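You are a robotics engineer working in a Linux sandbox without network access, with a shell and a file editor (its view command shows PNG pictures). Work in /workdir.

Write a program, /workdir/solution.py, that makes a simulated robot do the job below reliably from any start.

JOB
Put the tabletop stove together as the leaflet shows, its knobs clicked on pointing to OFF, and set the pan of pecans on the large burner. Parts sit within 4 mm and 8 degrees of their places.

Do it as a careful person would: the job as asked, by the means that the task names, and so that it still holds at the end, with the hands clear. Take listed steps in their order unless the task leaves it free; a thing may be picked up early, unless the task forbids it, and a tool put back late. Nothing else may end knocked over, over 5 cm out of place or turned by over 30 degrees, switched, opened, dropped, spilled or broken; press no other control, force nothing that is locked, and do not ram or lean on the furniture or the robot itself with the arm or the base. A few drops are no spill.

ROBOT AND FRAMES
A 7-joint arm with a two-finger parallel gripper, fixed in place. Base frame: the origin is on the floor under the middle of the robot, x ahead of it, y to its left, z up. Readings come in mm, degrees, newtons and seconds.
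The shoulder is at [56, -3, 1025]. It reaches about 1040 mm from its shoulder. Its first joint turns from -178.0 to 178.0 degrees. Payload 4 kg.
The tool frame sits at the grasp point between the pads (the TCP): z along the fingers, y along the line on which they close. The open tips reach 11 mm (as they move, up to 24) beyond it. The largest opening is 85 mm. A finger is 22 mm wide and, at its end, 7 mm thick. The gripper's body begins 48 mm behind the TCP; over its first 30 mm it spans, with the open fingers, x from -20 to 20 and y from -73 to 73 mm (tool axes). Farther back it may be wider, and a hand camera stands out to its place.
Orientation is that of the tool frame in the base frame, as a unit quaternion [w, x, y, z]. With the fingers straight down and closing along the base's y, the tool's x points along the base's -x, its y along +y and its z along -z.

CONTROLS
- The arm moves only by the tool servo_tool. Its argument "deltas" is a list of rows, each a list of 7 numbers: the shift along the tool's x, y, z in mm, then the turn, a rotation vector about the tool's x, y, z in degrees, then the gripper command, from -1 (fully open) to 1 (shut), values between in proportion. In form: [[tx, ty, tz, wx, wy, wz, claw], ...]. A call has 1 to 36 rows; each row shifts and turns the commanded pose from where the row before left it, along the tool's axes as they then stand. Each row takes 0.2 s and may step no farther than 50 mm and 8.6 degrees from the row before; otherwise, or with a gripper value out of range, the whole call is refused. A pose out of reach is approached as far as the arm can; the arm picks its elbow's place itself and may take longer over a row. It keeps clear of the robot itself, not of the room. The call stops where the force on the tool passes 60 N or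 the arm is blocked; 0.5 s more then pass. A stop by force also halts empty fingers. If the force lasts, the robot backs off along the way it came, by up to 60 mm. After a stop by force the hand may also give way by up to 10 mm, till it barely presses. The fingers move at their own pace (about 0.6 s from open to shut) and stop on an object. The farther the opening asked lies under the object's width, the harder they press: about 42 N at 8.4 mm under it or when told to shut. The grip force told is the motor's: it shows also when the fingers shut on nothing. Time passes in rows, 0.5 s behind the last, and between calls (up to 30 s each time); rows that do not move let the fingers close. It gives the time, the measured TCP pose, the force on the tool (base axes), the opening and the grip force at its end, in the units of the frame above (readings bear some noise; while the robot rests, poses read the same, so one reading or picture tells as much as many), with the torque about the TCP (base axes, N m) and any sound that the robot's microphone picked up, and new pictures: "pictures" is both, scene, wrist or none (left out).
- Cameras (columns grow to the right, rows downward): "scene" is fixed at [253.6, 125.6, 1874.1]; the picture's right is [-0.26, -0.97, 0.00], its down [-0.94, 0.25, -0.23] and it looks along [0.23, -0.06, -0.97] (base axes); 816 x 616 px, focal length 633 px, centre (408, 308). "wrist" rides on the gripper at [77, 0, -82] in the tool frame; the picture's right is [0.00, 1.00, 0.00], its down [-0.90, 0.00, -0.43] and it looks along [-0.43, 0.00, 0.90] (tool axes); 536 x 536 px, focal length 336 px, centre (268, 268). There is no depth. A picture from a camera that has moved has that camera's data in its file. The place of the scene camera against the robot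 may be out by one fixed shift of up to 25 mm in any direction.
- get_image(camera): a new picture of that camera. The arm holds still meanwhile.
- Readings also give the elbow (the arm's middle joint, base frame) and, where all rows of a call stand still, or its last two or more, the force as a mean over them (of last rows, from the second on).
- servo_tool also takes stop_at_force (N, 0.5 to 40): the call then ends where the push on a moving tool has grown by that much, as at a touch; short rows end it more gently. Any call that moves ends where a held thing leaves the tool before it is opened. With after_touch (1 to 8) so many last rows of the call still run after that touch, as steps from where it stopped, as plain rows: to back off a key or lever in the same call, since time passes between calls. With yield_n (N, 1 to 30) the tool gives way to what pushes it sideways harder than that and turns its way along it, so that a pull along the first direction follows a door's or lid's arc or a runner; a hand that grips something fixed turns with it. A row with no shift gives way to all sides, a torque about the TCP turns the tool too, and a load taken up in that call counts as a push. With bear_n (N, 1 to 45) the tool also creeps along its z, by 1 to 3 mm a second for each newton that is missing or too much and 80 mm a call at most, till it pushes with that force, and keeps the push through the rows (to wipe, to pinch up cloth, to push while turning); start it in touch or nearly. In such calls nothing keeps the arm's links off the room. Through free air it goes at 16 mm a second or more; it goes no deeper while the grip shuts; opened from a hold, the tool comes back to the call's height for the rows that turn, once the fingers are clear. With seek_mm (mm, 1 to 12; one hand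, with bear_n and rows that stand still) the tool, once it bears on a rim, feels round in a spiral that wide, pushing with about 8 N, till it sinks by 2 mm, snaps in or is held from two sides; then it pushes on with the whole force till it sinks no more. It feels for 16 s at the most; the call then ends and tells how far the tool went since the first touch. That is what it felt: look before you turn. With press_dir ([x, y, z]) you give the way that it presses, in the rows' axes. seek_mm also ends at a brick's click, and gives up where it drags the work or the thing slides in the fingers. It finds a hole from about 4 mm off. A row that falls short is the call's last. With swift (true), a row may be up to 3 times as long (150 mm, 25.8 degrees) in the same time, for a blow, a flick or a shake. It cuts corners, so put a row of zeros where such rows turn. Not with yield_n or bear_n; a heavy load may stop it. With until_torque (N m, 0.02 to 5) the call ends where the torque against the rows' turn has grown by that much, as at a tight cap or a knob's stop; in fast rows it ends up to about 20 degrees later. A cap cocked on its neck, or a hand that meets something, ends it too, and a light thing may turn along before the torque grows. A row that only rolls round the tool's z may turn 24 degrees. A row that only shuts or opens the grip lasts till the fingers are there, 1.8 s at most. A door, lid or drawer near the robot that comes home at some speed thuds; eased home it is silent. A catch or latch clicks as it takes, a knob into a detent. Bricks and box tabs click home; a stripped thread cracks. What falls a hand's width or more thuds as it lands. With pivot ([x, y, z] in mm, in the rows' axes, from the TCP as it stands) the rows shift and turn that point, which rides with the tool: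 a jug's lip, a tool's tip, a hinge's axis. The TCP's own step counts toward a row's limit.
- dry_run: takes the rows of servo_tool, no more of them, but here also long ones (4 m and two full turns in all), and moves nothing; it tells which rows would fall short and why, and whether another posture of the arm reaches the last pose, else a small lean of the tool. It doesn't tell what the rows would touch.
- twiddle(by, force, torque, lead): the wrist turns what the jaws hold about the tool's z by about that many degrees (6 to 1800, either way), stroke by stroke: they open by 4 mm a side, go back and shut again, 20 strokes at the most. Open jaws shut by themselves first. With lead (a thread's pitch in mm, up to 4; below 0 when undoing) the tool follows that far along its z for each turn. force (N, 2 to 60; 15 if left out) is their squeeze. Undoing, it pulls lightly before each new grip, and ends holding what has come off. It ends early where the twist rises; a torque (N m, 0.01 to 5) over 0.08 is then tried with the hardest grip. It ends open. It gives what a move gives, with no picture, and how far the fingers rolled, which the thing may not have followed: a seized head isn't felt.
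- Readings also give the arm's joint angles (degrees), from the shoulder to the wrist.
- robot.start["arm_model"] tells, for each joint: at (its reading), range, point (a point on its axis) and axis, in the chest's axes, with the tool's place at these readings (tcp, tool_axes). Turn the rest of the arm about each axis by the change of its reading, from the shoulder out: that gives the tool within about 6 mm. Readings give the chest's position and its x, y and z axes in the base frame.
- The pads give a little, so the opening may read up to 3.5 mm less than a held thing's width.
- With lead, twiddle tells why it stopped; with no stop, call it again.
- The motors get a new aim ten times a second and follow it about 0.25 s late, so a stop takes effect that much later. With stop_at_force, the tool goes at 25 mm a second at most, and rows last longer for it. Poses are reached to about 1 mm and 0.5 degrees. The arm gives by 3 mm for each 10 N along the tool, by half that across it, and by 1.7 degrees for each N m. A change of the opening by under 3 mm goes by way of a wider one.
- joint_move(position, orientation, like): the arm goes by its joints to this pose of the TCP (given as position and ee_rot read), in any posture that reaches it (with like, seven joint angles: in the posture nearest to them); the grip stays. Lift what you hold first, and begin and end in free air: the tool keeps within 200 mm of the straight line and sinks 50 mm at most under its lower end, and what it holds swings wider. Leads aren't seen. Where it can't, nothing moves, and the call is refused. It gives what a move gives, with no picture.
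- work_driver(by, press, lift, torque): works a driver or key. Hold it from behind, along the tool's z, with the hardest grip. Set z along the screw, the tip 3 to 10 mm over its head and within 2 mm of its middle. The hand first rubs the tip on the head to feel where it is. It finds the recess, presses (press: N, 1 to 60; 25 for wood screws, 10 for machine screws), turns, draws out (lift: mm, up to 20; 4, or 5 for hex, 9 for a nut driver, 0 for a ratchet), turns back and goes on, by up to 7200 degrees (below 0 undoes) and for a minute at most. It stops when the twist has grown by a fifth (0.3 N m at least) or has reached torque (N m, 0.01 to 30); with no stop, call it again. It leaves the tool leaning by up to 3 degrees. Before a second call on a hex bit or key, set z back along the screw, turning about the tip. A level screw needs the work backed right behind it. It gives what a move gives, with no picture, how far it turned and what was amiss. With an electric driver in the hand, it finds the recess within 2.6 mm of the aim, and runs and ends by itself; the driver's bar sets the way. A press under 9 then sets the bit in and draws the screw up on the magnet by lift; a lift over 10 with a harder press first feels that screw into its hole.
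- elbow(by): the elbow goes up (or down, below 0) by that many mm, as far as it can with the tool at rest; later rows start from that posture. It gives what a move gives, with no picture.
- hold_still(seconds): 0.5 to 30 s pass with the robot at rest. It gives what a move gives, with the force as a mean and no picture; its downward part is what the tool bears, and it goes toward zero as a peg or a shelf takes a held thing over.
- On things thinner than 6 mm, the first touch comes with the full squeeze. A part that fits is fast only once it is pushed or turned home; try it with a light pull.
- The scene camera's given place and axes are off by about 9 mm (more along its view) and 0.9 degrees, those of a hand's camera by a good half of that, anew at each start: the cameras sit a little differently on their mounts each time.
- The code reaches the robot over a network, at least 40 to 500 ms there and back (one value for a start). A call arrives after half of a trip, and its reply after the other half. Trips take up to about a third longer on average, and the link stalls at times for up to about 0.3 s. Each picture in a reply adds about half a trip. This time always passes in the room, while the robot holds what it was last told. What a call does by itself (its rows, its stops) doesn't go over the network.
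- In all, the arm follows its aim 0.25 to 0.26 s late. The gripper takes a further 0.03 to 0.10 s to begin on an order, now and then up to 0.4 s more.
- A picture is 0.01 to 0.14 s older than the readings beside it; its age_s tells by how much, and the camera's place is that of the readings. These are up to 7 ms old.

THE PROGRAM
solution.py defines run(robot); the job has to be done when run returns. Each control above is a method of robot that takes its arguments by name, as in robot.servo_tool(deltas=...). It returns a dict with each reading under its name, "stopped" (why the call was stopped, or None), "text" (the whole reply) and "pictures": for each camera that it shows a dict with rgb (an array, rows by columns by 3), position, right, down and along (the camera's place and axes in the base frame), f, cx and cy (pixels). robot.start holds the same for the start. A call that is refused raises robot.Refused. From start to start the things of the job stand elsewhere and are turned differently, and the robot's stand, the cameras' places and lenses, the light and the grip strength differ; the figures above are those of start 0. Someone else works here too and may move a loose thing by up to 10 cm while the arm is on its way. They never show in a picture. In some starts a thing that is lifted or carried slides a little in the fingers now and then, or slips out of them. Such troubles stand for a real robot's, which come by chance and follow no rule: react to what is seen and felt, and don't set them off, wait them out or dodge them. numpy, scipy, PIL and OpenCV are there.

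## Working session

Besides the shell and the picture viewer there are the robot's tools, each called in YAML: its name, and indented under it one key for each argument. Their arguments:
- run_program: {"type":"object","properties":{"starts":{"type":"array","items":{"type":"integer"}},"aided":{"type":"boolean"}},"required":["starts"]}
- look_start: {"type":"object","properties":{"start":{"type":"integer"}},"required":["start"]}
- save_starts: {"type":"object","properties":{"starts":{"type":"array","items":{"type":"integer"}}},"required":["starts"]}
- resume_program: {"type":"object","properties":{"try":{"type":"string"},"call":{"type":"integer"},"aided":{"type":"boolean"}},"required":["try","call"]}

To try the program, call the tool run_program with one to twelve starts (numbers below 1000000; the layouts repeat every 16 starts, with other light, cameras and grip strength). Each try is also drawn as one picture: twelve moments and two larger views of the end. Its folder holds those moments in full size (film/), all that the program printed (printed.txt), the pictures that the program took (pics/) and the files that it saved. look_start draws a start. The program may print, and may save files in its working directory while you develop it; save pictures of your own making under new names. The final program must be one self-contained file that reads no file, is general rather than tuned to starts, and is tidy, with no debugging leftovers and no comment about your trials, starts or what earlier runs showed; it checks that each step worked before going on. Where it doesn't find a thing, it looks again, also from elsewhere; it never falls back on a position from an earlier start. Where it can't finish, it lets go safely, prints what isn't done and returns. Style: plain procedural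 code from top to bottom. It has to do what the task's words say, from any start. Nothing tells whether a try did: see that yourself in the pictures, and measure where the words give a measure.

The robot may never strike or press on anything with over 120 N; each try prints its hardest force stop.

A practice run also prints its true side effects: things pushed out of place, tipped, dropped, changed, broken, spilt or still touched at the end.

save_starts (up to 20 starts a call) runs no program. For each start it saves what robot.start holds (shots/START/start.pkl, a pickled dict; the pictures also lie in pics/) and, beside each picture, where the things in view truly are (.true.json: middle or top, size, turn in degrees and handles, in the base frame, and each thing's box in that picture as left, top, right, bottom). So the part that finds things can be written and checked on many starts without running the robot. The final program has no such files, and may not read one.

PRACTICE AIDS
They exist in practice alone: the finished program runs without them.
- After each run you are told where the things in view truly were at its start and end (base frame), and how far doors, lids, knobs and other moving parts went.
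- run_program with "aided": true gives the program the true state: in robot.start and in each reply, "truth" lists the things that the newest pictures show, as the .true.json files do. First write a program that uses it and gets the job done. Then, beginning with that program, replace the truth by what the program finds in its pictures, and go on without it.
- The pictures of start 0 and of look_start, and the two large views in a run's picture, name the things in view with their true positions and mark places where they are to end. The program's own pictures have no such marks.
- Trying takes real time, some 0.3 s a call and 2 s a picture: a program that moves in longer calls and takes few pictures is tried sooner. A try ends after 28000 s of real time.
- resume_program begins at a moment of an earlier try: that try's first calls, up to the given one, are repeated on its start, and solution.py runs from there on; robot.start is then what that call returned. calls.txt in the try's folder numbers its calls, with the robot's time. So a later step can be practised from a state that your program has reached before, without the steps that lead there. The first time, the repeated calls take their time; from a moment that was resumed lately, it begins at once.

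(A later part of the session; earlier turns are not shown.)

```bash
cd /workdir; cat src/a_shapes.py src/b_see.py
```

```text
"""Puts the tabletop stove together and sets the pan of pecans on the large burner.

All seeing is done with the hand camera. It is first calibrated on the stove; the parts are
then found by colour and outline and located by fitting their edges. Lengths are in mm and
angles in degrees. A pose is a 4x4 matrix in the base frame unless it says otherwise.
"""
from contextlib import suppress
from functools import cache
from types import SimpleNamespace

import cv2
import numpy as np
from scipy.optimize import least_squares
from scipy.spatial import cKDTree
from scipy.spatial.transform import Rotation


class Stuck(Exception):
    """The job cannot be carried on."""


class Mishap(Exception):
    """A step went wrong and is to be begun again."""


class OutOfReach(Mishap):
    """The arm has stopped short of the pose that was asked."""


# ---------------------------------------------------------------- poses

def pose(at=(0, 0, 0), yaw=0.0):
    c, s = np.cos(np.radians(yaw)), np.sin(np.radians(yaw))
    return np.array([[c, -s, 0, at[0]], [s, c, 0, at[1]], [0, 0, 1, at[2]], [0, 0, 0, 1.0]])


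def twist(shift=(0, 0, 0), turn=(0, 0, 0)):
    result = pose(shift)
    result[:3, :3] = cv2.Rodrigues(np.radians(np.array(turn, float)))[0]
    return result


def raised(place, height):
    return pose((0, 0, height)) @ place


def apply(place, points):
    return np.asarray(points, float) @ place[:3, :3].T + place[:3, 3]


def inverse(place):
    return np.linalg.inv(place)


def heading(place):
    return np.degrees(np.arctan2(place[1, 0], place[0, 0]))


def lean(place):
    return np.degrees(np.arccos(np.clip(place[2, 2], -1, 1)))


def apart(one, other):
    return np.linalg.norm(one[:2, 3] - other[:2, 3])


def wrap(angle, period=360.0):
    return (angle + period / 2) % period - period / 2


def ray(angle):
    angle = np.radians(angle)
    return np.stack([np.cos(angle), np.sin(angle), 0 * angle], -1)


def unit(vectors):
    return vectors / (np.linalg.norm(vectors, axis=-1, keepdims=True) + 1e-12)


UP = np.array([0.0, 0.0, 1.0])
DOWNWARD = np.diag([1.0, -1.0, -1.0, 1.0])


def hand_pose(at, yaw, pitch=0.0, roll=0.0):
    """Fingers down, the camera on the side of yaw; pitch tips the fingers toward that side."""
    return pose(at, yaw) @ DOWNWARD @ twist(turn=(roll, 0, 0)) @ twist(turn=(0, pitch, 0))


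# ---------------------------------------------------------------- shapes
# A solid is an upright box with rounded corners: (x, y, half x, half y, radius, foot, top).
# An edge is a row of: point, direction, the normals of its two faces, whether it also shows
# as a crease, and whether the thing is darker (1) than what lies beyond it.

def drum(radius, foot, top, x=0.0, y=0.0):
    return (x, y, 0, 0, radius, foot, top)


def block(x0, x1, y0, y1, foot, top):
    return ((x0 + x1) / 2, (y0 + y1) / 2, abs(x1 - x0) / 2, abs(y1 - y0) / 2, 0, foot, top)


def edge_rows(points, along, face, other_face, crease, dark):
    columns = [np.broadcast_to(v, points.shape) for v in (points, along, face, other_face)]
    return np.hstack(columns + [np.tile([crease, dark], (len(points), 1))]).astype(float)


def turned_edges(profile, creases=(), dark=0, count=72, at=(0, 0, 0)):
    """Edges of a round body; its (radius, height) profile runs up the outside, then inward."""
    out = ray(np.arange(count) * 360.0 / count)
    steps = unit(np.diff(np.array(profile, float), axis=0))
    faces = [out * dz - UP * dr for dr, dz in steps]
    return np.vstack([edge_rows(at + out * r + UP * z, np.cross(UP, out), faces[i], faces[i + 1],
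                                i + 1 in creases, dark)
                      for i, (r, z) in enumerate(profile[1:-1])])


def bar_edges(start, end, corners, count, dark=1):
    """Long edges of a bar whose section has these (sideways, upward) corners, anticlockwise."""
    start, end, corners = np.array(start, float), np.array(end, float), np.array(corners, float)
    along = unit(end - start)
    side = unit(np.cross(UP, along))
    up = np.cross(along, side)
    steps = unit(np.roll(corners, -1, axis=0) - corners)
    faces = [side * dv - up * du for du, dv in steps]
    return np.vstack([edge_rows(np.linspace(start, end, count) + side * u + up * v, along,
                                faces[i - 1], faces[i], False, dark)
                      for i, (u, v) in enumerate(corners)])


def moved_edges(edges, place):
    result = edges.copy()
    result[:, :12] = (edges[:, :12].reshape(-1, 3) @ place[:3, :3].T).reshape(-1, 12)
    result[:, :3] += place[:3, 3]
    return result


def shape(name, solids, edges, **more):
    solids = np.array(solids, float)
    return SimpleNamespace(name=name, solids=solids, edges=edges, top=solids[:, 6].max(), **more)


# A part's frame lies under its middle, x toward its notch, pointer or handle. Further fields:
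# colour, radius, level: how it looks from above, and at what height;
# width, tips: where the fingers take it; period: the turn after which it is the same (0: any);
# seat: its foot above the stove's top; entry: how far above that it may first touch.

def boss_edges(r, height):
    return turned_edges([(0, 0), (r - 1.5, 0), (r, 1.5), (r, height), (r + 9, height)], [1, 3], count=48)


def base_shape(size, r):
    flange = turned_edges([(0, 8), (r + 12, 8), (r + 12, 11), (0, 11)], [1, 2])
    collar = turned_edges([(r, 11), (r, 26), (r - 7.5, 26), (r - 9, 24.5)], [1, 2])
    return shape(size + " burner base", [drum(11, 0, 8), drum(r + 12, 8, 11), drum(r, 11, 26)],
                 np.vstack([boss_edges(11, 8), flange, collar]), family="base", colour="grey",
                 radius=r + 12, level=11, width=2 * r, tips=13, period=360, seat=0, entry=20)


def ring_shape(size, r):
    profile = [(0, 5.5), (r - 0.2, 5.5), (r, 17.8), (r - 7.5, 18), (r - 9, 16.5)]
    return shape(size + " flame ring", [drum(r - 10, 0, 6), drum(r, 6, 18)],
                 np.vstack([boss_edges(r - 10, 5.5), turned_edges(profile, [1, 2, 3])]),
                 family="ring", colour="gold", radius=r, level=15, width=2 * r, tips=7,
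                 period=0, seat=20, entry=6)


def cap_shape(size, r):
    disc = turned_edges([(0, 6.4), (r, 6.4), (r, 13.4), (0, 15)], [1, 2], dark=1)
    return shape(size + " burner cap", [drum(r - 11, 0, 6), drum(r, 6, 14)],
                 np.vstack([boss_edges(r - 11, 6.4), disc]), family="cap", colour="grey",
                 radius=r, level=11, width=2 * r, tips=5, period=0, seat=32, entry=6)


def knob_shape():
    profile = [(0, 0), (18.75, 0), (18.55, 17), (17.1, 22.8), (15.55, 24), (0, 24)]
    bore = turned_edges([(3.5, 2), (5.5, 0), (18, 0)], [1], count=24)
    return shape("knob", [drum(19, 0, 17), drum(15.5, 17, 24)],
                 np.vstack([bore, turned_edges(profile, [1, 4], dark=1)]), family="knob",
                 colour="grey", radius=19, level=13, width=38, tips=5, period=360, seat=3, entry=15)


def overturned(form):
    """The shape of a round part that lies upside down, and the pose of its frame in the part's.
    A base is then taken by its stem."""
    flip = twist((0, 0, form.top), (0, 180, 0))
    result = SimpleNamespace(**vars(form))
    result.solids = np.column_stack([form.solids[:, :5], form.top - form.solids[:, [6, 5]]])
    result.edges, result.level = moved_edges(form.edges, flip), form.top - form.level
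    result.width, result.tips = {"base": (22, 19.5), "knob": (38, 8)}.get(form.family, (form.width, 3))
    return result, flip


def grate_shape():
    bar = [(-4.7, -5), (4.7, -5), (4.7, 5), (-4.7, 5)]
    prong = [(-3.8, -3.7), (3.8, -3.7), (3.8, 3.7), (-3.8, 3.7)]
    side = np.vstack([bar_edges((74.1, -64, 36), (74.1, -10, 36), bar, 12),
                      bar_edges((74.1, 10, 36), (74.1, 64, 36), bar, 12),
                      bar_edges((33, 0, 53.2), (66, 0, 53.2), prong, 10)])
    solids = []
    for s in (1, -1):
        solids += [block(69 * s, 79 * s, -79, 79, 31, 41), block(-79, 79, 69 * s, 79 * s, 31, 41),
                   block(30 * s, 79 * s, -4, 4, 49, 58), block(-4, 4, 30 * s, 79 * s, 49, 58),
                   drum(4, 0, 31, 74 * s, 74), drum(4, 0, 31, 74 * s, -74)]
    edges = np.vstack([moved_edges(side, pose(yaw=a)) for a in (0, 90, 180, 270)])
    return shape("grate", solids, edges, family="grate", colour="grey", radius=105, level=37,
                 width=49, tips=47.5, period=90, seat=0, entry=5)


def pan_shape():
    bowl = np.vstack([turned_edges([(0, 0), (64.7, 0), (70.8, 59.2)], count=60),
                      turned_edges([(69.9, 60.9), (64.9, 57.9), (59, 4)], [1], count=120)])
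    handle = bar_edges((95, 0, 60), (180, 0, 72.5), 8.6 * ray(np.arange(0, 360, 15))[:, :2], 16, 0)
    solids = [drum(64.5, 0, 30), drum(68, 30, 60), block(70, 130, -9, 9, 48, 73),
              block(130, 187, -9, 9, 56, 82)]
    return shape("pan", solids, np.vstack([bowl, handle]), family="pan", colour="dim", radius=70,
                 level=60, width=5, tips=37, period=360, seat=58, entry=18)


# The stove's frame lies in the middle of its top, x away from the knobs, y toward LARGE.
STOVE_HEIGHT = 66.0
BURNER_X, STEM_X = 40.0, -97.0
SIDE_Y = {"large": 100.0, "small": -100.0}
PIN_OFFSET = {"large": 36.0, "small": 29.0}
HANDLE_HEADING = 60.0


def stove_shape():
    rim = [edge_rows(np.linspace(-1, 1, 40)[:, None] * length * ray(a + 90) + reach * ray(a),
                     ray(a + 90), ray(a), UP, True, 0)
           for a, reach, length in ((0, 139, 190), (90, 199, 130), (180, 139, 190), (270, 199, 130))]
    marks, solids = [], [block(-140, 140, -200, 200, -STOVE_HEIGHT, 0)]
    for size, y in SIDE_Y.items():
        for dx, dy in ((74, 74), (74, -74), (-74, 74), (-74, -74)):
            marks.append(turned_edges([(0, 0), (10.3, 0), (10.3, 4.8), (0, 4.8)],
                                      dark=1, count=32, at=(BURNER_X + dx, y + dy, 0)))
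            solids.append(drum(10.3, 0, 4.8, BURNER_X + dx, y + dy))
        marks.append(turned_edges([(0, 0), (9.9, 0), (9.9, 2.9), (0, 2.9)], dark=1, count=32,
                                  at=(STEM_X, y, 0)))
        solids += [drum(20, 0, 8, BURNER_X, y), drum(2.5, 0, 28, BURNER_X - PIN_OFFSET[size], y),
                   drum(3, 0, 18, STEM_X, y)]
    return shape("stove", solids, np.vstack(marks), family="stove", rim=np.vstack(rim),
                 colour="grey", radius=250, level=0)


def leaflet_shape():
    """The frame lies in the middle of its front foot; the sheet leans back along x."""
    solids = [block(20 * i, 200, -212, 212, 0, min(38 * (i + 1), 267)) for i in range(7)]
    return shape("leaflet", solids, None, family="leaflet", colour="pale", radius=225, level=10)


STOVE, LEAFLET, GRATE, KNOB, PAN = (stove_shape(), leaflet_shape(), grate_shape(), knob_shape(),
                                    pan_shape())
STEPS = [(base_shape("large", 29), "large"), (base_shape("small", 22), "small"),
         (ring_shape("large", 29), "large"), (ring_shape("small", 22), "small"),
         (cap_shape("large", 30), "large"), (cap_shape("small", 23), "small"),
         (GRATE, "large"), (GRATE, "small"), (KNOB, "large"), (KNOB, "small"), (PAN, "large")]


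def tip_reach(opening):
    """How far the fingertips stand beyond the TCP."""
    return np.interp(opening, [0, 17, 30, 42, 55, 68, 85], [24, 24.2, 23.5, 22.2, 19.9, 16.4, 11])


def finger_solids(opening):
    tip, solids = tip_reach(opening), [block(-22, 22, -66, 66, -80, -48)]
    for s in (1, -1):
        y = s * opening / 2
        solids += [block(-11, 11, y, y + 7.5 * s, tip - 12, tip),
                   block(-11, 11, y, y + 13 * s, tip - 38, tip - 12),
                   block(-14, 14, y + 2 * s, y + 24 * s, tip - 45, tip - 33),
                   block(-20, 20, y + 2 * s, y + 33 * s, tip - 80, tip - 42)]
    return np.array(solids)


WRIST_SOLIDS = np.array([drum(40, -140, -75), drum(47, -330, -140),
                         block(60, 97, -17, 17, -120, -68), block(-56, -37, -20, 20, -140, -86),
                         block(38, 82, -48, 48, -168, -128)])


def side_gap(points, solids):
    """Distance of each point from each solid as seen from above; below zero inside."""
    over = np.abs(points[..., :2] - solids[:, :2]) - solids[:, 2:4]
    outside = np.linalg.norm(np.maximum(over, 0), axis=-1)
    return outside + np.minimum(over.max(-1), 0) - solids[:, 4]


def skin(solids, spacing):
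    """Points on the sides of solids."""
    points = []
    for x, y, hx, hy, radius, foot, top in solids:
        if radius:
            loop = radius * ray(np.linspace(0, 360, int(6.3 * radius / spacing) + 5))
        else:
            corners = np.array([(hx, hy, 0), (-hx, hy, 0), (-hx, -hy, 0), (hx, -hy, 0)])
            loop = np.vstack([np.linspace(a, b, int(np.linalg.norm(a - b) / spacing) + 2)[1:]
                              for a, b in zip(corners, np.roll(corners, -1, axis=0))])
        points += [loop + (x, y, z) for z in np.linspace(foot, top, int((top - foot) / 30) + 2)]
    return np.vstack(points)


def lowest(form, place):
    return apply(place, skin(form.solids, 4))[:, 2].min()


def hidden(points, eye, solids, place, margin):
    """Which of the points the solids, grown by the margin, hide from the eye."""
    back = inverse(place)
    points, eye = apply(back, points), apply(back, eye)
    sight = eye - points
    rise = np.where(np.abs(sight[:, 2:]) < 1e-6, 1e-6, sight[:, 2:])
    ends = [(level - points[:, 2:]) / rise for level in (solids[:, 5] - margin, solids[:, 6] + margin)]
    first, last = np.maximum(np.minimum(*ends), 0), np.minimum(np.maximum(*ends), 1)
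    covered = np.zeros(first.shape, bool)
    for share in np.linspace(0, 1, 6):
        step = first + share * (last - first)
        covered |= side_gap(points[:, None] + step[..., None] * sight[:, None], solids) < margin
    return (covered & (last > first)).any(1)


# ---------------------------------------------------------------- pictures

def ramp(value, low, high):
    return np.clip((value - low) / (high - low), 0, 1).astype(np.float32)


def camera_pose(picture):
    place = pose(picture["position"])
    axes = np.array([picture["right"], picture["down"], picture["along"]], float).T
    place[:3, :3] = Rotation.from_matrix(axes).as_matrix()
    return place


def smooth(image, sigma):
    return cv2.GaussianBlur(image, (0, 0), sigma)


def sharpened(rgb):
    """Undoes the blur of the lens, judged by how much smoothing flattens the steepest edges."""
    fine, coarse = (np.hypot(*np.gradient(smooth(rgb.mean(2), sigma))) for sigma in (0.7, 2.0))
    crest = (fine > np.percentile(fine, 98)) & (fine > 0.85 * cv2.dilate(fine, np.ones((3, 3))))
    ratio = max(np.median(fine[crest] / coarse[crest]), 1.3) ** 2
    blur = np.sqrt(max((4.2 - 0.7 * ratio) / (ratio - 1), 0.01))
    light = guess = ((rgb + 1) / 256) ** 2.2
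    for _ in range(14):
        guess = guess * smooth(light / smooth(guess, blur), blur)
    return 256 * np.minimum(guess, 1) ** (1 / 2.2) - 1


def make_view(job, picture):
    """A picture with its camera, its colour classes and the part that the fingers leave free."""
    given = camera_pose(picture)
    rgb = smooth(sharpened(np.asarray(picture["rgb"], np.float32)), 0.7)
    view = SimpleNamespace(given=given, camera=given @ job.mount, f=picture["f"], rgb=rgb,
                           centre=np.array([picture["cx"], picture["cy"]]) - 0.5)
    red, green, blue = np.log(rgb + 8).transpose(2, 0, 1)
    warmth, yellow, light = red - blue, 2 * green - red - blue, rgb.mean(2)
    wood = (warmth > 0.33) & (yellow < 0.15) & (rgb[..., 0] > 60)
    if wood.mean() > 0.25 or job.wood_warmth is None:
        job.wood_warmth = np.median(warmth[wood]) if wood.any() else 0.5
    wood_light = np.median(light[wood]) if wood.mean() > 0.02 else np.median(light)
    cool = ramp(warmth / job.wood_warmth, 0.85, 0.5)
    grey = cool * ramp(yellow, 0.35, 0.2)
    view.colours = {"grey": grey, "pale": grey * ramp(light / wood_light, 0.6, 0.9),
                    "dim": ramp(light / wood_light, 0.9, 0.6),
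                    "gold": np.maximum(ramp(yellow, 0.15, 0.45) * ramp(warmth, 0.1, 0.3),
                                       cool * ramp(light / wood_light, 1.1, 1.35))}

    height, width = light.shape
    grid = np.stack(np.meshgrid(np.arange(1.5, width, 4), np.arange(1.5, height, 4)), -1)
    far = np.dstack([(grid - view.centre) / view.f, np.ones(grid.shape[:2])]) * 160
    covered = hidden(apply(view.camera, far.reshape(-1, 3)), view.camera[:3, 3],
                     finger_solids(job.opening), job.hand, 1.5 if job.calibrated else 8)
    view.free = cv2.resize((~covered).reshape(grid.shape[:2]).astype(np.float32), (width, height))
    view.free[[0, 1, 2, -3, -2, -1]] = view.free[:, [0, 1, 2, -3, -2, -1]] = 0
    return view


def project(view, points):
    local = (points - view.camera[:3, 3]) @ view.camera[:3, :3]
    return local[..., :2] / np.maximum(local[..., 2:], 1.0) * view.f + view.centre


def sample(image, pixels):
    flat = np.clip(pixels, -9, 9999).astype(np.float32).reshape(-1, 2)
    values = cv2.remap(image, np.resize(flat, (len(flat) // 256 + 1, 256, 2)), None, cv2.INTER_LINEAR)
    values = values.reshape((-1,) + image.shape[2:])[:len(flat)]
    return values.reshape(pixels.shape[:-1] + image.shape[2:])


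def in_sight(view, points, things, own=None):
    """Which points are in the picture and hidden neither by the fingers nor by things."""
    seen = sample(view.free, project(view, points)) > 0.9
    for thing in things:
        if thing.pose is not None and seen.any():
            index = np.flatnonzero(seen)
            margin = 1.5
            if thing is own or thing.shape is STOVE:
                margin = -5 if thing.shape is PAN else -0.7
            seen[index] = ~hidden(points[index], view.camera[:3, 3], thing.shape.solids,
                                  thing.pose, margin)
    return seen


def visible_edges(view, thing, things, edges=None):
    """The thing's edge points that should show: in its own frame, with direction, outward
    normal and, on an outline, whether the thing is the darker side. A crease that runs close
    by an outline is left out."""
    edges = thing.shape.edges if edges is None else edges
    sight = apply(inverse(thing.pose), view.camera[:3, 3]) - edges[:, :3]
    front = [(edges[:, i:i + 3] * sight).sum(1) > 0 for i in (6, 9)]
    outline = front[0] != front[1]
    keep = outline | (front[0] & (edges[:, 12] > 0))
    if keep.any():
        others = [other for other in things if other is not thing]
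        keep[keep] = in_sight(view, apply(thing.pose, edges[keep, :3]), others + [thing], thing)
    pixels = project(view, apply(thing.pose, edges[:, :3]))
    if (keep & outline).any():
        keep &= outline | (cKDTree(pixels[keep & outline]).query(pixels)[0] > 3)
    edges, outline = edges[keep], outline[keep]
    return edges[:, :3], edges[:, 3:6], edges[:, 6:9] + edges[:, 9:12], edges[:, 13] * outline


def edge_normals(view, place, points, along, outward):
    pixels = project(view, apply(place, points))
    across = unit(project(view, apply(place, points + 0.01 * along)) - pixels)[:, ::-1] * (1, -1)
    out = project(view, apply(place, points + 0.01 * outward)) - pixels
    return pixels, across * np.sign((out * across).sum(1, keepdims=True))


def find_edges(view, pixels, across, dark, reach):
    """How far across each edge point the picture's edge lies, and whether there is one."""
    steps = np.arange(-reach - 1, reach + 1.01, 0.5)
    line = pixels[:, None] + across[:, None] * steps[:, None]
    aside = across[:, None, ::-1] * (1, -1)
    profile = sum(sample(view.rgb, line + k * aside) for k in (-1, 0, 1)) / 3
    change = profile[:, 2:] - profile[:, :-2]
    strength = np.sqrt((change ** 2).mean(2)) * (dark[:, None] * change[..., 0] >= 0)
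    steps = steps[1:-1]
    best = np.argmax((strength * np.exp(-0.35 * (steps / reach) ** 2))[:, 1:-1], 1) + 1
    before, peak, after = (strength[np.arange(len(best)), best + k] for k in (-1, 0, 1))
    fine = np.clip(0.5 * (before - after) / np.minimum(before - 2 * peak + after, -1e-6), -1, 1)
    return steps[best] + 0.5 * fine, (peak >= before) & (peak >= after) & (peak > 2.0)


def edge_misses(view, thing, things, edges, frame, reach):
    """A row for each edge point that should show: how it moves in the picture with the frame,
    how far off the picture's edge lies, whether there is one, and the pixels to a mm."""
    points, along, outward, dark = visible_edges(view, thing, things, edges)
    if len(points) < 20:
        return np.zeros((0, 9))
    pixels, across = edge_normals(view, thing.pose, points, along, outward)
    relative = inverse(view.camera) @ thing.pose
    local = apply(relative, points)
    scale = view.f / local[:, 2]
    slant = (across * local[:, :2]).sum(1) / local[:, 2]
    push = np.column_stack([across, -slant]) * scale[:, None] @ (relative @ frame)[:3, :3]
    turn = np.radians(np.cross(apply(inverse(frame), points), push))
    return np.column_stack([push, turn, *find_edges(view, pixels, across, dark, reach), scale])


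def fit_edges(views, thing, things, slack, reaches, edges=None, frame=None):
    """Moves the thing until its edges lie on those of the pictures, and scores the fit.

    slack: the likely error along and about the axes of the frame, which is given in the
    thing's own. reaches: how many pixels far edges are looked for in each round."""
    stiffness, total = np.diag(1 / np.square(slack, dtype=float)), np.zeros(6)
    frame = pose(UP * thing.shape.level) if frame is None else frame
    for reach in reaches:
        rows = np.vstack([edge_misses(view, thing, things, edges, frame, reach) for view in views])
        slopes, (offsets, found, scale), step = rows[:, :6], rows[:, 6:].T, np.zeros(6)
        for width in np.geomspace(reach / 2, max(0.35, reach / 8), 6):
            weight = found / (1 + ((offsets - slopes @ step) / width) ** 2)
            step = np.linalg.solve(slopes.T @ (slopes * weight[:, None]) + stiffness,
                                   slopes.T @ (weight * offsets) - stiffness @ total)
        total += step
        thing.pose = thing.pose @ frame @ twist(step[:3], step[3:]) @ inverse(frame)
        thing.hits = np.sum(found * (np.abs(offsets - slopes @ step) < np.maximum(0.7, 0.45 * scale)))
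        thing.score = thing.hits / max(len(rows), 1)
    return thing.score


def best_pose(view, thing, things, places):
    """Of these poses, the one at which the thing's edges meet the most contrast."""
    points, along, outward, dark = visible_edges(view, thing, things)
    if len(points) < 12:
        return thing.pose
    across = edge_normals(view, thing.pose, points, along, outward)[1]
    places = np.array(places)
    pixels = project(view, points @ places[:, :3, :3].transpose(0, 2, 1) + places[:, None, :3, 3])
    aside = across[:, ::-1] * (1, -1)
    over, beside = (sample(view.rgb, pixels + 1.2 * v) - sample(view.rgb, pixels - 1.2 * v)
                    for v in (across, aside))
    strength = np.abs(over).mean(2) * (dark * over[..., 0] >= 0) - np.abs(beside).mean(2)
    return places[np.tanh(np.maximum(strength, 0) / 20).mean(1).argmax()]


def pointer_slant(view, knob):
    """The angle between the knob's x axis and the white line on its top."""
    x, y = np.arange(3.5, 13.6, 0.5), np.arange(-4, 4.1, 0.2)
    top = np.dstack(np.meshgrid(x, y, [24.0], indexing="ij"))
    blue = sample(view.rgb, project(view, apply(knob.pose, top)))[..., 2]
    weight = np.maximum(blue - (blue.max(1) + np.maximum(blue[:, 0], blue[:, -1]))[:, None] / 2, 1e-6)
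    return np.clip(np.degrees(np.polyfit(x, weight @ y / weight.sum(1), 1)[0]), -8, 8)


def turn_to_mark(view, thing, things):
    """Turns a base, knob or pan about its axis to its notch, pointer or handle, if that shows."""
    family, radius = thing.shape.family, thing.shape.radius
    if family == "base":
        image, mark, flank = -view.rgb[..., 2], (-3, -1.5, 0, 1.5, 3), (-7, -5.2, 5.2, 7)
        line = np.linspace((radius - 8, 0, 11), (radius - 2, 0, 11), 6)
    elif family == "knob":
        image, mark, flank = view.rgb[..., 2].copy(), (-1, 0, 1), (-4, -2.8, 2.8, 4)
        line = np.linspace((4, 0, 24), (14, 0, 24), 8)
    else:
        image, mark, flank = 100 * view.colours["pale"], (-5, 0, 5), (-16, -13, 13, 16)
        line = np.linspace((95, 0, 60), (180, 0, 72.5), 12)
    strip = line[:, None] + np.outer(mark + flank, (0, 1, 0))
    points = np.array([apply(thing.pose @ pose(yaw=angle), strip) for angle in range(360)])
    covers = [other for other in things if other is not thing] + [thing] * (family == "base")
    seen = in_sight(view, points[:, :, len(mark) // 2].reshape(-1, 3), covers, thing).reshape(360, -1)
    enough = seen.sum(1) >= len(line) / 3
    weight = seen * enough[:, None] / np.maximum(seen.sum(1, keepdims=True), 1)
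    values = (sample(image, project(view, points)) * weight[..., None]).sum(1)
    middle = values[:, :len(mark)].mean(1)
    sides = values[:, len(mark):].reshape(360, 2, 2).mean(2)
    best = np.argmax(middle - sides.max(1))
    near = best + np.arange(-12, 13)
    contrast = (middle - sides.mean(1))[near % 360]
    if middle[best] - sides[best].max() < 12 or not enough[near[4:-4] % 360].all():
        return False
    angle = np.average(near, weights=np.maximum(contrast - 0.5 * contrast[12], 0))
    thing.pose = thing.pose @ pose(yaw=angle)
    if family == "knob" and seen[best].all():
        thing.pose = thing.pose @ pose(yaw=pointer_slant(view, thing))
    return True
```

```bash
cd /workdir; cat src/c_find.py
```

```text
# ---------------------------------------------------------------- finding things

FIXED = 1e-3
FOUND_SHARE, KEPT_SHARE = 0.6, 0.45


def new_thing(form, place=None, side=None):
    """kind: its shape when upright; sure: it was at its pose when last looked for; done: it is
    in its place; score, hits: the share and the number of its edge points that a fit met."""
    return SimpleNamespace(kind=form, shape=form, pose=place, side=side, sure=False, done=False,
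                           score=0.0, hits=0, tries=0, doubts=0)


def others(job, thing=None):
    """All things that have been seen, but for this one."""
    return [other for other in [job.stove, job.leaflet] + job.parts
            if other is not thing and other.pose is not None]


def covers(job, thing=None):
    """The things that may hide this one."""
    return [other for other in others(job, thing) if other.sure]


def plan_view(view, form, level, things, cell):
    """A picture laid out on a level plane: its points, which of them show, which have the
    shape's colour and which are not bare table."""
    eye = view.camera[:3, 3]
    corners = np.array([(u, v, 1) for u in (-1, 1) for v in (-1, 1)]) * (*view.centre / view.f, 1)
    rays = corners @ view.camera[:3, :3].T
    ground = eye[:2] + np.clip(rays[:, :2] * (eye[2] - level) / np.maximum(-rays[:, 2:], 0.05), -450, 450)
    x, y = np.meshgrid(*(np.arange(v.min(), v.max(), cell) for v in ground.T), indexing="ij")
    points = np.dstack([x, y, np.full(x.shape, level)])
    pixels, coarse = project(view, points), points[1::4, 1::4]
    clear = in_sight(view, coarse.reshape(-1, 3), things).reshape(coarse.shape[:2])
    known = (sample(view.free, pixels) * cv2.resize(clear.astype(np.float32), x.shape[::-1]) > 0.9)
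    own, grey = (sample(view.colours[name], pixels) * known for name in (form.colour, "grey"))
    return points, known.astype(np.float32), (own, np.maximum(own, grey) if form.family == "ring" else own)


def patterns(form, yaw, cell):
    """Where, seen from above, a thing has its colour and where the table must show."""
    count = int((form.radius + 16) / cell)
    grid = np.mgrid[-count:count + 1, -count:count + 1, :1][..., 0].transpose(1, 2, 0) * cell
    x, y, _ = apply(pose(yaw=-yaw), grid).transpose(2, 0, 1)
    if form is STOVE:
        gap = np.maximum(abs(x) - 140, abs(y) - 200)
        return (gap < 0) & (gap > -25), (gap > 0) & (gap < 14)
    if form is LEAFLET:
        gap = np.maximum(-x, abs(y) - 212)
        return (gap < 0) & (x < 30), (gap > 0) & (gap < 20) & (x < 20)
    if form is GRATE:
        gap = np.abs(np.maximum(abs(x), abs(y)) - 74)
        return gap < 4, (gap > 11) & (gap < 17)
    gap = np.hypot(x, y) - form.radius
    return (gap < -1) & (gap > -14), (gap > 3) & (gap < 10)


def pattern_mean(values, known, pattern):
    kernel = pattern.astype(np.float32) / np.float32(pattern.sum())
    cover, total = (cv2.filter2D(image, -1, kernel, borderType=cv2.BORDER_CONSTANT)
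                    for image in (known, values))
    return np.where(cover > 0.45, total / np.maximum(cover, 0.45), np.nan)


def candidates(view, form, foot, yaws, things, count):
    """The places at this height where the picture's colours fit the shape best."""
    cell = max(2.0, form.radius / 50)
    points, known, layers = plan_view(view, form, foot + form.level, things, cell)
    means = np.array([[pattern_mean(layer, known, pattern)
                       for layer, pattern in zip(layers, patterns(form, yaw, cell))] for yaw in yaws])
    scores = np.nan_to_num(means[:, 0] - means[:, 1])
    best, found = scores.max(0), []
    while len(found) < count and best.max() > 0.3:
        i, j = np.unravel_index(np.argmax(best), best.shape)
        found.append(new_thing(form, pose((*points[i, j, :2], foot), yaws[scores[:, i, j].argmax()])))
        found[-1].score = best[i, j]
        best[np.linalg.norm(points - points[i, j], axis=2) < 40] = 0
    return found


def spot_stove(job, view, level):
    """The best sighting of the stove with its top near this level."""
    slack = (20, 20, FIXED if job.calibrated else 30, FIXED, FIXED, 5)
    sightings = [new_thing(STOVE)]
    for seen in candidates(view, STOVE, level, np.arange(0, 180, 6.0), [], 2):
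        for turn in (0, 180):
            stove = new_thing(STOVE, seen.pose @ pose(yaw=turn))
            fit_edges([view], stove, [], slack, (16, 8), edges=STOVE.rim)
            fit_edges([view], stove, [], slack, (4, 3, 2))
            sightings.append(stove)
    return max(sightings, key=lambda stove: stove.score)


def stove_near(view, place, things, slack):
    """The stove as the picture shows it, within some 25 mm of this pose."""
    seen, steps = new_thing(STOVE, place), np.arange(-26, 27, 2)
    seen.pose = best_pose(view, seen, things, [place @ pose((x, y, 0)) for x in steps for y in steps])
    fit_edges([view], seen, things, slack, (8, 5), np.vstack([STOVE.rim, STOVE.edges]))
    fit_edges([view], seen, things, slack, (4, 3, 2, 1.5))
    return seen


def spot_leaflet(job, view):
    """Keeps the best sighting of the leaflet, which stands about parallel to the stove."""
    yaws = wrap(heading(job.stove.pose), 180) + np.arange(-15, 16, 3.0)
    for seen in candidates(view, LEAFLET, job.table, yaws, [job.stove], 1):
        if seen.score > max(job.leaflet.score, 0.5) and apart(seen.pose, job.stove.pose) > 300:
            job.leaflet = seen


def shows(view, part, things):
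    """Whether most of the part should be in the picture."""
    form = part.shape
    rim = min(form.radius, 74) * ray(np.arange(0, 360, 15)) + form.level * UP
    return in_sight(view, apply(part.pose, rim), things).mean() > 0.6


def measure(view, part, things):
    """Fits a part that stands level within a few mm of its pose; gives how well it fits."""
    steps = np.arange(-4, 4.1)
    part.pose = best_pose(view, part, things, [pose((x, y, 0)) @ part.pose for x in steps for y in steps])
    slack = [5, 5, FIXED, FIXED, FIXED, 5 if part.shape is GRATE else FIXED]
    share = fit_edges([view], part, things, slack, (3, 2, 1.5))
    if part.shape is PAN and turn_to_mark(view, part, things):
        share = fit_edges([view], part, things, slack[:5] + [5], (2, 1.5))
    return share


def overlaps(part, thing):
    """Whether the two could not both be where they are said to be."""
    if thing.shape.family in ("stove", "leaflet"):
        middle = apply(inverse(thing.pose), part.pose[:3, 3])
        return side_gap(middle, thing.shape.solids).min() < 10
    small, large = sorted((part.shape.radius, thing.shape.radius))
    if large == GRATE.radius and small < PAN.radius:
        return False
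    return apart(part.pose, thing.pose) < 0.6 * (small + large)


def scan(job, view):
    """Brings the places of the loose parts up to date with a picture."""
    loose = [part for part in job.parts if not part.done and part is not job.held]
    checked = [part for part in loose if part.sure and shows(view, part, covers(job, part))]
    for part in checked:
        seen = new_thing(part.shape, part.pose)
        part.sure = measure(view, seen, covers(job, part)) > KEPT_SHARE
        if part.sure:
            part.pose = seen.pose

    sightings, large = [], [t for t in covers(job) if t is job.stove or t is job.held]
    for form in {part.kind.name: part.kind for part in loose}.values():
        yaws = np.arange(0, 90, 6.0) if form is GRATE else [0]
        for seen in candidates(view, form, job.table, yaws, large, 8):
            colour_score = seen.score
            if (not any(overlaps(seen, thing) for thing in covers(job))
                    and measure(view, seen, covers(job)) > FOUND_SHARE):
                sightings.append((colour_score + seen.score, seen))
    for _, seen in sorted(sightings, key=lambda sighting: -sighting[0]):
        if any(overlaps(seen, thing) for thing in covers(job)):
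            continue
        ways = [(part, 500 if part.pose is None else apart(part.pose, seen.pose))
                for part in loose if part.shape is seen.shape]
        ways = [(part, way) for part, way in ways
                if not part.sure or (way < 130 and not any(part is other for other in checked))]
        if ways:
            part = min(ways, key=lambda pair: pair[1])[0]
            part.pose, part.sure = seen.pose, True
            checked.append(part)


# ---------------------------------------------------------------- finding a part that has fallen

def attitudes(form, step):
    """The ways in which a part may come to lie, as poses about its middle."""
    tilts = {"grate": (0, 12, 24), "pan": (0,)}.get(form.family, range(0, 181, step))
    spins = range(0, 90, 6) if form is GRATE else (0,)
    return [pose(yaw=way) @ twist(turn=(0, tilt, 0)) @ pose(-UP * form.top / 2, spin - way)
            for tilt in tilts for spin in spins
            for way in np.linspace(0, 360, int(360 / step * np.sin(np.radians(tilt))) + 2)[1:]]


def doubled(vectors):
    """Vectors at twice their angle, so that opposite ones are the same."""
    x, y = vectors[..., 0], vectors[..., 1]
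    return np.stack([x * x - y * y, 2 * x * y], -1)


def strange_edges(view, things, sigma):
    """The directions of the picture's edges, but for those that belong to the known things."""
    slope = np.stack(np.gradient(view.rgb, axis=(1, 0)), -1)
    field = doubled(slope).mean(2) / (np.square(slope).sum(3).mean(2) + 16)[..., None]
    strange = view.free.copy()
    for thing in things:
        edges = np.vstack([STOVE.rim, STOVE.edges]) if thing.shape is STOVE else None
        for x, y in project(view, apply(thing.pose, visible_edges(view, thing, things, edges)[0])):
            cv2.circle(strange, (round(x), round(y)), 3, 0, -1)
    return smooth(field, sigma) * strange[..., None]


def edge_match(view, field, form, middles, lies):
    """How well the edges fit the shape for each attitude and each place of its middle."""
    scores = np.zeros((len(lies), len(middles)), np.float32)
    for score, lie in zip(scores, lies):
        thing = new_thing(form, pose(middles.mean(0)) @ lie)
        points, along, outward, _ = (rows[::3] for rows in visible_edges(view, thing, []))
        if len(points) > 5:
            across = edge_normals(view, thing.pose, points, along, outward)[1]
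            met = sample(field, project(view, middles[:, None] + apply(lie, points)))
            score += (met * doubled(across)).sum((1, 2)) / np.sqrt(len(points))
    return scores


def on_stove(job, points):
    return side_gap(apply(inverse(job.stove.pose), points)[..., None, :], STOVE.solids)[..., 0] < 0


def likely_places(job, view, part):
    """The three places below the camera where the part may lie, in any attitude, with scores."""
    form, things = part.kind, covers(job, part)
    spots = np.mgrid[-165:166:3.0, -165:166:3.0, :1].reshape(3, -1).T + view.camera[:3, 3]
    spots[:, 2] = job.table + form.top / 2 + STOVE_HEIGHT * on_stove(job, spots)
    spots = np.vstack([spots, spots[on_stove(job, spots)] + UP * form.seat]) if form.seat > 9 else spots
    weight = np.ones(len(spots))
    if form.radius < PAN.radius:
        weight = (sample(smooth(view.colours[form.colour], 6), project(view, spots))
                  * in_sight(view, spots, [job.leaflet]) * (1 + in_sight(view, spots - 4 * UP, things)) / 2)
    spots, weight, places = spots[weight > 0.2], weight[weight > 0.2], []
    if len(spots):
        field = strange_edges(view, things, 1.3)
        scores = edge_match(view, field, form, spots, attitudes(form, 30)).max(0) * weight
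        for _ in range(3):
            places.append((scores.max(), spots[scores.argmax()]))
            scores[np.linalg.norm(spots - places[-1][1], axis=1) < 35] = 0
    return places


def best_lie(job, views, part, spot, eye):
    """Fits the part in any attitude to the views, near a spot on which the eye has seen it."""
    form, things, lies = part.kind, covers(job, part), attitudes(part.kind, 20)
    middles = np.array([spot + (x, y, 0) + rise * unit(eye - spot) for x in range(-9, 10, 3)
                        for y in range(-9, 10, 3) for rise in range(-32, 53, 4)])
    scores = sum(edge_match(view, strange_edges(view, things, 2), form, middles, lies) for view in views)
    slack, fits = (4, 4, 4, 10, 10, 5 if form is GRATE else FIXED), [new_thing(form)]
    for i in np.argsort(-scores.max(1))[:10]:
        fit = new_thing(form, pose(middles[scores[i].argmax()]) @ lies[i])
        fit_edges(views, fit, things, slack, (10, 6, 4))
        fit_edges(views, fit, things, slack, (4, 3, 2, 1.5))
        upon_stove = lean(fit.pose) % 170 < 10 and on_stove(job, fit.pose[:3, 3])
        if lowest(form, fit.pose) > job.table + STOVE_HEIGHT * upon_stove - 3:
            fits.append(fit)
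    return max(fits, key=lambda fit: fit.hits * fit.score)
```

```bash
cd /workdir; cat src/d_move.py
```

```text
# ---------------------------------------------------------------- moving the arm

UPPER_ARM, FOREARM, WRIST_LENGTH = 420.0, 314.0, 309.0
WRIST_RANGE = np.array([280.0, 705.0])


def take_readings(job, reply):
    w, x, y, z = reply["ee_rot"]
    job.hand = pose(reply["position"])
    job.hand[:3, :3] = Rotation.from_quat([x, y, z, w]).as_matrix()
    job.opening, job.joints = reply["opening"], reply["joint angles"]
    job.heard += str(reply.get("heard") or "")
    if job.held is not None:
        job.held.pose = job.hand @ inverse(job.grip)


def azimuth(job, point):
    return np.degrees(np.arctan2(point[1] - job.shoulder[1], point[0] - job.shoulder[0]))


def hand_angles(job, hand):
    """The hand's turn from the direction of the arm, its pitch and its roll."""
    yaw, roll, pitch = Rotation.from_matrix((hand @ DOWNWARD)[:3, :3]).as_euler("ZXY", degrees=True)
    return np.array([wrap(yaw - azimuth(job, hand[:3, 3])), -pitch, roll])


def wrist_offset(job, hand):
    return hand[:3, 3] - WRIST_LENGTH * hand[:3, 2] - job.shoulder


def wrist_angles(job, hand):
    """The last three joints' angles when the elbow is at its highest."""
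    wrist = wrist_offset(job, hand)
    span = np.linalg.norm(wrist)
    drop = np.arccos(np.clip((span ** 2 + FOREARM ** 2 - UPPER_ARM ** 2) / (2 * span * FOREARM), -1, 1))
    forearm = Rotation.from_euler("ZY", [np.arctan2(wrist[1], wrist[0]), np.arccos(wrist[2] / span) + drop])
    turn = forearm.inv() * Rotation.from_matrix(hand[:3, :3])
    return wrap(turn.as_euler("ZYZ", degrees=True) - (0, 0, 180))


def between(job, start, end, shares):
    """Hand poses on a straight line; the hand turns the way that its last joint allows."""
    first, last = (np.concatenate([hand[:3, 3], hand_angles(job, hand)]) for hand in (start, end))
    values = first + np.outer(shares, last - first)
    return [hand_pose(v[:3], azimuth(job, v) + v[3], v[4], v[5]) for v in values]


def steps_of(path):
    steps = inverse(np.array(path[:-1])) @ np.array(path[1:])
    return np.hstack([steps[:, :3, 3], Rotation.from_matrix(steps[:, :3, :3]).as_rotvec(degrees=True)])


def follow(job, path, **options):
    """Leads the hand through these poses, one to a row; tells whether it was stopped."""
    rows = [[*step, 1 - 2 * job.asked_opening / 85] for step in steps_of([job.aim] + path)]
    reply = job.robot.servo_tool(deltas=np.round(rows, 4).tolist(), **options)
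    take_readings(job, reply)
    miss = steps_of([path[-1], job.hand])[0]
    short = np.abs(miss).max() > 8
    job.aim = job.hand if reply["stopped"] or short else path[-1] @ twist(0.3 * miss[:3], 0.3 * miss[3:])
    if job.held is not None and job.asked_opening == 0 and not gripping(job, job.held):
        part, job.held = job.held, None
        part.pose, part.sure = pose((*part.pose[:2, 3], job.table)), False
        raise Mishap(f"the {part.shape.name} has slipped out of the fingers")
    if short and not reply["stopped"]:
        raise OutOfReach("the arm has not reached its pose")
    return reply["stopped"]


def gripping(job, part):
    width = part.shape.width
    return max(width - 6, width / 2) < job.opening < width + 5


def move(job, target, stride=40.0):
    """Moves through free air, starting and ending gently."""
    for count in range(2, 35, 2):
        path = between(job, job.aim, target, (1 - np.cos(np.linspace(0, np.pi, count + 1))) / 2)
        sizes = np.linalg.norm(steps_of(path).reshape(-1, 2, 3), axis=2).max(0)
        if sizes[0] <= min(stride, 1.2 * count + 4) and sizes[1] <= 8.4:
            stopped = follow(job, path[1:] + [target])
            if stopped:
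                raise Mishap(f"the arm was {stopped}")
            return
    move(job, between(job, job.aim, target, [0.5])[0], stride)
    move(job, target, stride)


def feel(job, target, force, stride):
    """Moves slowly toward a pose; tells whether something was touched on the way."""
    way = steps_of([job.aim, target])[0]
    count = int(np.clip(max(np.linalg.norm(way[:3]) / stride, np.linalg.norm(way[3:]) / 3), 1, 35)) + 1
    return follow(job, between(job, job.aim, target, np.arange(1, count + 1) / count),
                  stop_at_force=force)


def set_opening(job, opening):
    job.asked_opening = opening
    follow(job, [job.aim] * 3)


@cache
def hand_points(opening):
    """Points on the hand in its own frame, set a little low to be safe."""
    points = np.vstack([skin(finger_solids(opening), 6), skin(WRIST_SOLIDS, 15)])
    points[:, 2] += 3 + 0.1 * (tip_reach(opening) - points[:, 2])
    return points


def gaps_to(points, thing, margin):
    """For the points that are not well above the thing: their distances beside its solids,
    and their depths below the tops of these."""
    solids = thing.shape.solids
    local = apply(inverse(thing.pose), points)
    low = local[local[:, 2] < solids[:, 6].max() + margin][:, None]
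    return side_gap(low, solids), solids[:, 6] - low[..., 2]


def room(points, things):
    """How far the points stay beside everything that is as high as they are, and the
    nearest such thing."""
    least, nearest = 100.0, None
    for thing in things:
        gaps, depths = gaps_to(points, thing, 0)
        if gaps[depths > 0].min(initial=least) < least:
            least, nearest = gaps[depths > 0].min(), thing
    return least, nearest


def rise_needed(points, things, margin):
    """How far the points must rise to clear the things by the margin."""
    return max([0.0] + [(depths[gaps < margin] + margin).max(initial=0)
                        for gaps, depths in (gaps_to(points, thing, margin) for thing in things)])


def travel(job, target):
    """Takes the hand to a pose, rising over whatever lies between."""
    body, margin = hand_points(round(max(job.opening, job.asked_opening))), 20
    if job.held is not None:
        margin = 28
        body = np.vstack([body, apply(inverse(job.grip), skin(job.held.shape.solids, 10))])
    path = between(job, job.aim, target, np.linspace(0, 1, 40))
    rises = [rise_needed(apply(hand, body), others(job, job.held), margin) for hand in path]
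    height = max([hand[2, 3] + rise for hand, rise in zip(path, rises) if rise > 0], default=0)
    if job.held is not None:
        height = max(height, target[2, 3])
    stops = [raised(hand, max(height - hand[2, 3], 0)) for hand in (job.aim, target)] + [target]
    for stop in stops:
        if np.abs(steps_of([job.aim, stop])).max() > 2:
            move(job, stop, 45 if job.held is None else 30)


def viewpoint(job, eye, yaw, pitch):
    """The hand pose that brings the camera as near to the eye point as the arm reaches."""
    hand = hand_pose((0, 0, 0), yaw, pitch)
    hand[:3, 3] = eye - (hand @ job.lens)[:3, 3]
    wrist = wrist_offset(job, hand)
    limits = np.sqrt(np.maximum(WRIST_RANGE ** 2 - wrist[2] ** 2, 200 ** 2))
    span = np.hypot(*wrist[:2])
    hand[:2, 3] += wrist[:2] * (np.clip(span, *limits) / span - 1)
    return hand


def take_view(job):
    return make_view(job, job.robot.get_image(camera="wrist")["pictures"]["wrist"])


def look(job, eye, yaw=None, pitch=18.0):
    if job.held is None:
        job.asked_opening = 85
    with suppress(OutOfReach):
        travel(job, viewpoint(job, eye, azimuth(job, eye) if yaw is None else yaw, pitch))
    return take_view(job)


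def look_at(job, point, distance, turn, tilt):
    """Looks at a point from a side of it, which is turned from the far side by so much."""
    yaw = azimuth(job, point) + turn
    return look(job, apply(pose(point, yaw), distance * ray(90 - tilt)[[0, 2, 1]]), yaw, 25.5 - tilt)


# ---------------------------------------------------------------- choosing a grasp
# A grip is the pose of the hand in the frame of the part.

def wide_opening(form):
    return form.width + (26 if form is PAN else 16)


def grips_for(form, pitches):
    """Round parts are taken across, a grate by the ends of a prong, the pan by its wall."""
    if form is GRATE:
        holds = [(54.5 * ray(a), a + 90 * s, 0) for a in range(0, 360, 90) for s in (1, -1)]
    elif form is PAN:
        holds = [(66.5 * ray(a), a + 90 * s, 5.5 * s) for a in range(45, 316, 15) for s in (1, -1)]
    else:
        holds = [(np.zeros(3), a, 0) for a in range(0, 360, 10)]
    grips = []
    for pitch in pitches:
        height = form.tips + (11 if form is PAN else ray(abs(pitch)) @ (10, 11, 0))
        grips += [hand_pose(point + UP * height, yaw, pitch, roll)
                  @ pose((0, 0, 10 - tip_reach(form.width))) for point, yaw, roll in holds]
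    return grips


def strain(job, hand):
    """How awkward a hand pose is for the arm; above 100 it may not be reached."""
    turn, pitch, roll = np.abs(hand_angles(job, hand))
    swivel, bend, spin = np.abs(wrist_angles(job, hand))
    near, far = (np.linalg.norm(wrist_offset(job, raised(hand, rise))) for rise in (0, 100))
    beyond = max(WRIST_RANGE[0] - near, far - WRIST_RANGE[1], turn - 150, bend - 112, spin - 168)
    return (0.03 * turn + 0.3 * np.hypot(pitch, roll) + max(swivel - 80, 0) + 0.5 * max(25 - bend, 0)
            + 0.2 * max(beyond + 25, 0) + 10 * max(beyond, 0))


def hand_room(job, part, place, grip):
    """The room round the hand while it grasps or releases the part at this place."""
    form = part.shape
    points = apply(place @ grip, np.vstack([hand_points(form.width), hand_points(wide_opening(form))]))
    if points[:, 2].min() < job.table - 1:
        return -50.0, None
    return room(points, [thing for thing in others(job, part)
                         if not (thing.done and apart(thing.pose, place) < 10
                                 and {thing.shape.family, form.family} & {"ring", "cap"})])


def crowding(gap):
    return max(20 - gap, 0) + 8 * max(5 - gap, 0)


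def best_goal(job, part, grip, goals, limit):
    """Of the (pose, cost) goals, the cheapest with this grip if it stays under the limit."""
    best = None
    for goal, cost in goals:
        cost += strain(job, goal @ grip)
        if cost < limit:
            cost += crowding(hand_room(job, part, goal, grip)[0])
        if cost < limit:
            best, limit = goal, cost
    return best, limit


def plan_grasp(job, part, goals):
    """The grip and the goal that leave the most room for the least strain."""
    plan, least = None, np.inf
    options = [(strain(job, part.pose @ grip), grip) for grip in grips_for(part.shape, range(-30, 41, 10))]
    for cost, grip in sorted(options, key=lambda option: option[0]):
        if cost < least:
            cost += crowding(hand_room(job, part, part.pose, grip)[0])
        if cost < least:
            goal, more = best_goal(job, part, grip, goals, least - cost)
            if goal is not None:
                plan, least = (grip, goal), cost + more
    return plan


def lean_left(part, place):
    """How far from upright the part is with the frame of its present shape at this place."""
    return lean(place) if part.shape is part.kind else 180 - lean(place)


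def plan_righting(job, part):
    """The grip with which the hand, by pitching, can bring a fallen part nearest to upright."""
    pitches, best, least = [hand_pose((0, 0, 0), 0, pitch) for pitch in range(-50, 71, 10)], None, np.inf
    for grip in grips_for(part.shape, range(-70, 71, 5)):
        cost = strain(job, part.pose @ grip) + max(min(lean_left(part, hand @ inverse(grip))
                                                       for hand in pitches), 10)
        if cost < least:
            cost += crowding(hand_room(job, part, part.pose, grip)[0])
        if cost < least:
            best, least = grip, cost
    return best


def righting_goals(job, part):
    """Poses in which the held part touches a free spot of the table, the more upright the cheaper."""
    goals, spots = [], free_spots(job, part)[::4]
    for pitch in range(-54, 75, 3):
        tipped = hand_pose((0, 0, 0), 0, pitch) @ inverse(job.grip)
        tipped[:3, 3] -= (*apply(tipped, UP * part.shape.top / 2)[:2], lowest(part.shape, tipped))
        goals += [(pose(spot[:3, 3], yaw) @ tipped, cost + max(lean_left(part, tipped), 10))
                  for spot, cost in spots for yaw in range(0, 360, 20)]
    return sorted(goals, key=lambda goal: goal[1])


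def seat_of(job, part):
    x = STEM_X if part.shape is KNOB else BURNER_X
    return job.stove.pose @ pose((x, SIDE_Y[part.side], part.shape.seat), 180 * (part.shape.family == "base"))


def goals_for(job, part):
    """The poses in which the part is in its place, each with a cost."""
    seat, period = seat_of(job, part), part.shape.period
    if part.shape is PAN:
        return [(seat @ pose(yaw=HANDLE_HEADING + off), 0.6 * abs(off)) for off in range(-90, 91, 15)]
    return [(seat @ pose(yaw=yaw), 0) for yaw in range(0, 360, period or 15)]


def free_spots(job, part):
    """Poses on the table, among the other things, where the part has room, each with a cost."""
    outline, spots = skin(part.shape.solids, 15) * (1, 1, 0), []
    things = others(job, part)
    for x, y in np.mgrid[-420:421:30, -420:421:30].reshape(2, -1).T:
        middle = (part.pose[0, 3] + x, part.pose[1, 3] + y)
        inside = cv2.pointPolygonTest(job.table_area, middle, True) - min(part.shape.radius, 80)
        for yaw in (0, 90, 180, 270) if inside > -10 else ():
            spot = pose((*middle, job.table), heading(part.pose) + yaw)
            gap = min(room(apply(spot, outline), things)[0], inside + 20)
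            if gap > 8:
                spots.append((spot, 0.03 * np.hypot(x, y) + 0.5 * max(70 - gap, 0)))
    return sorted(spots, key=lambda spot: spot[1])[:48]
```

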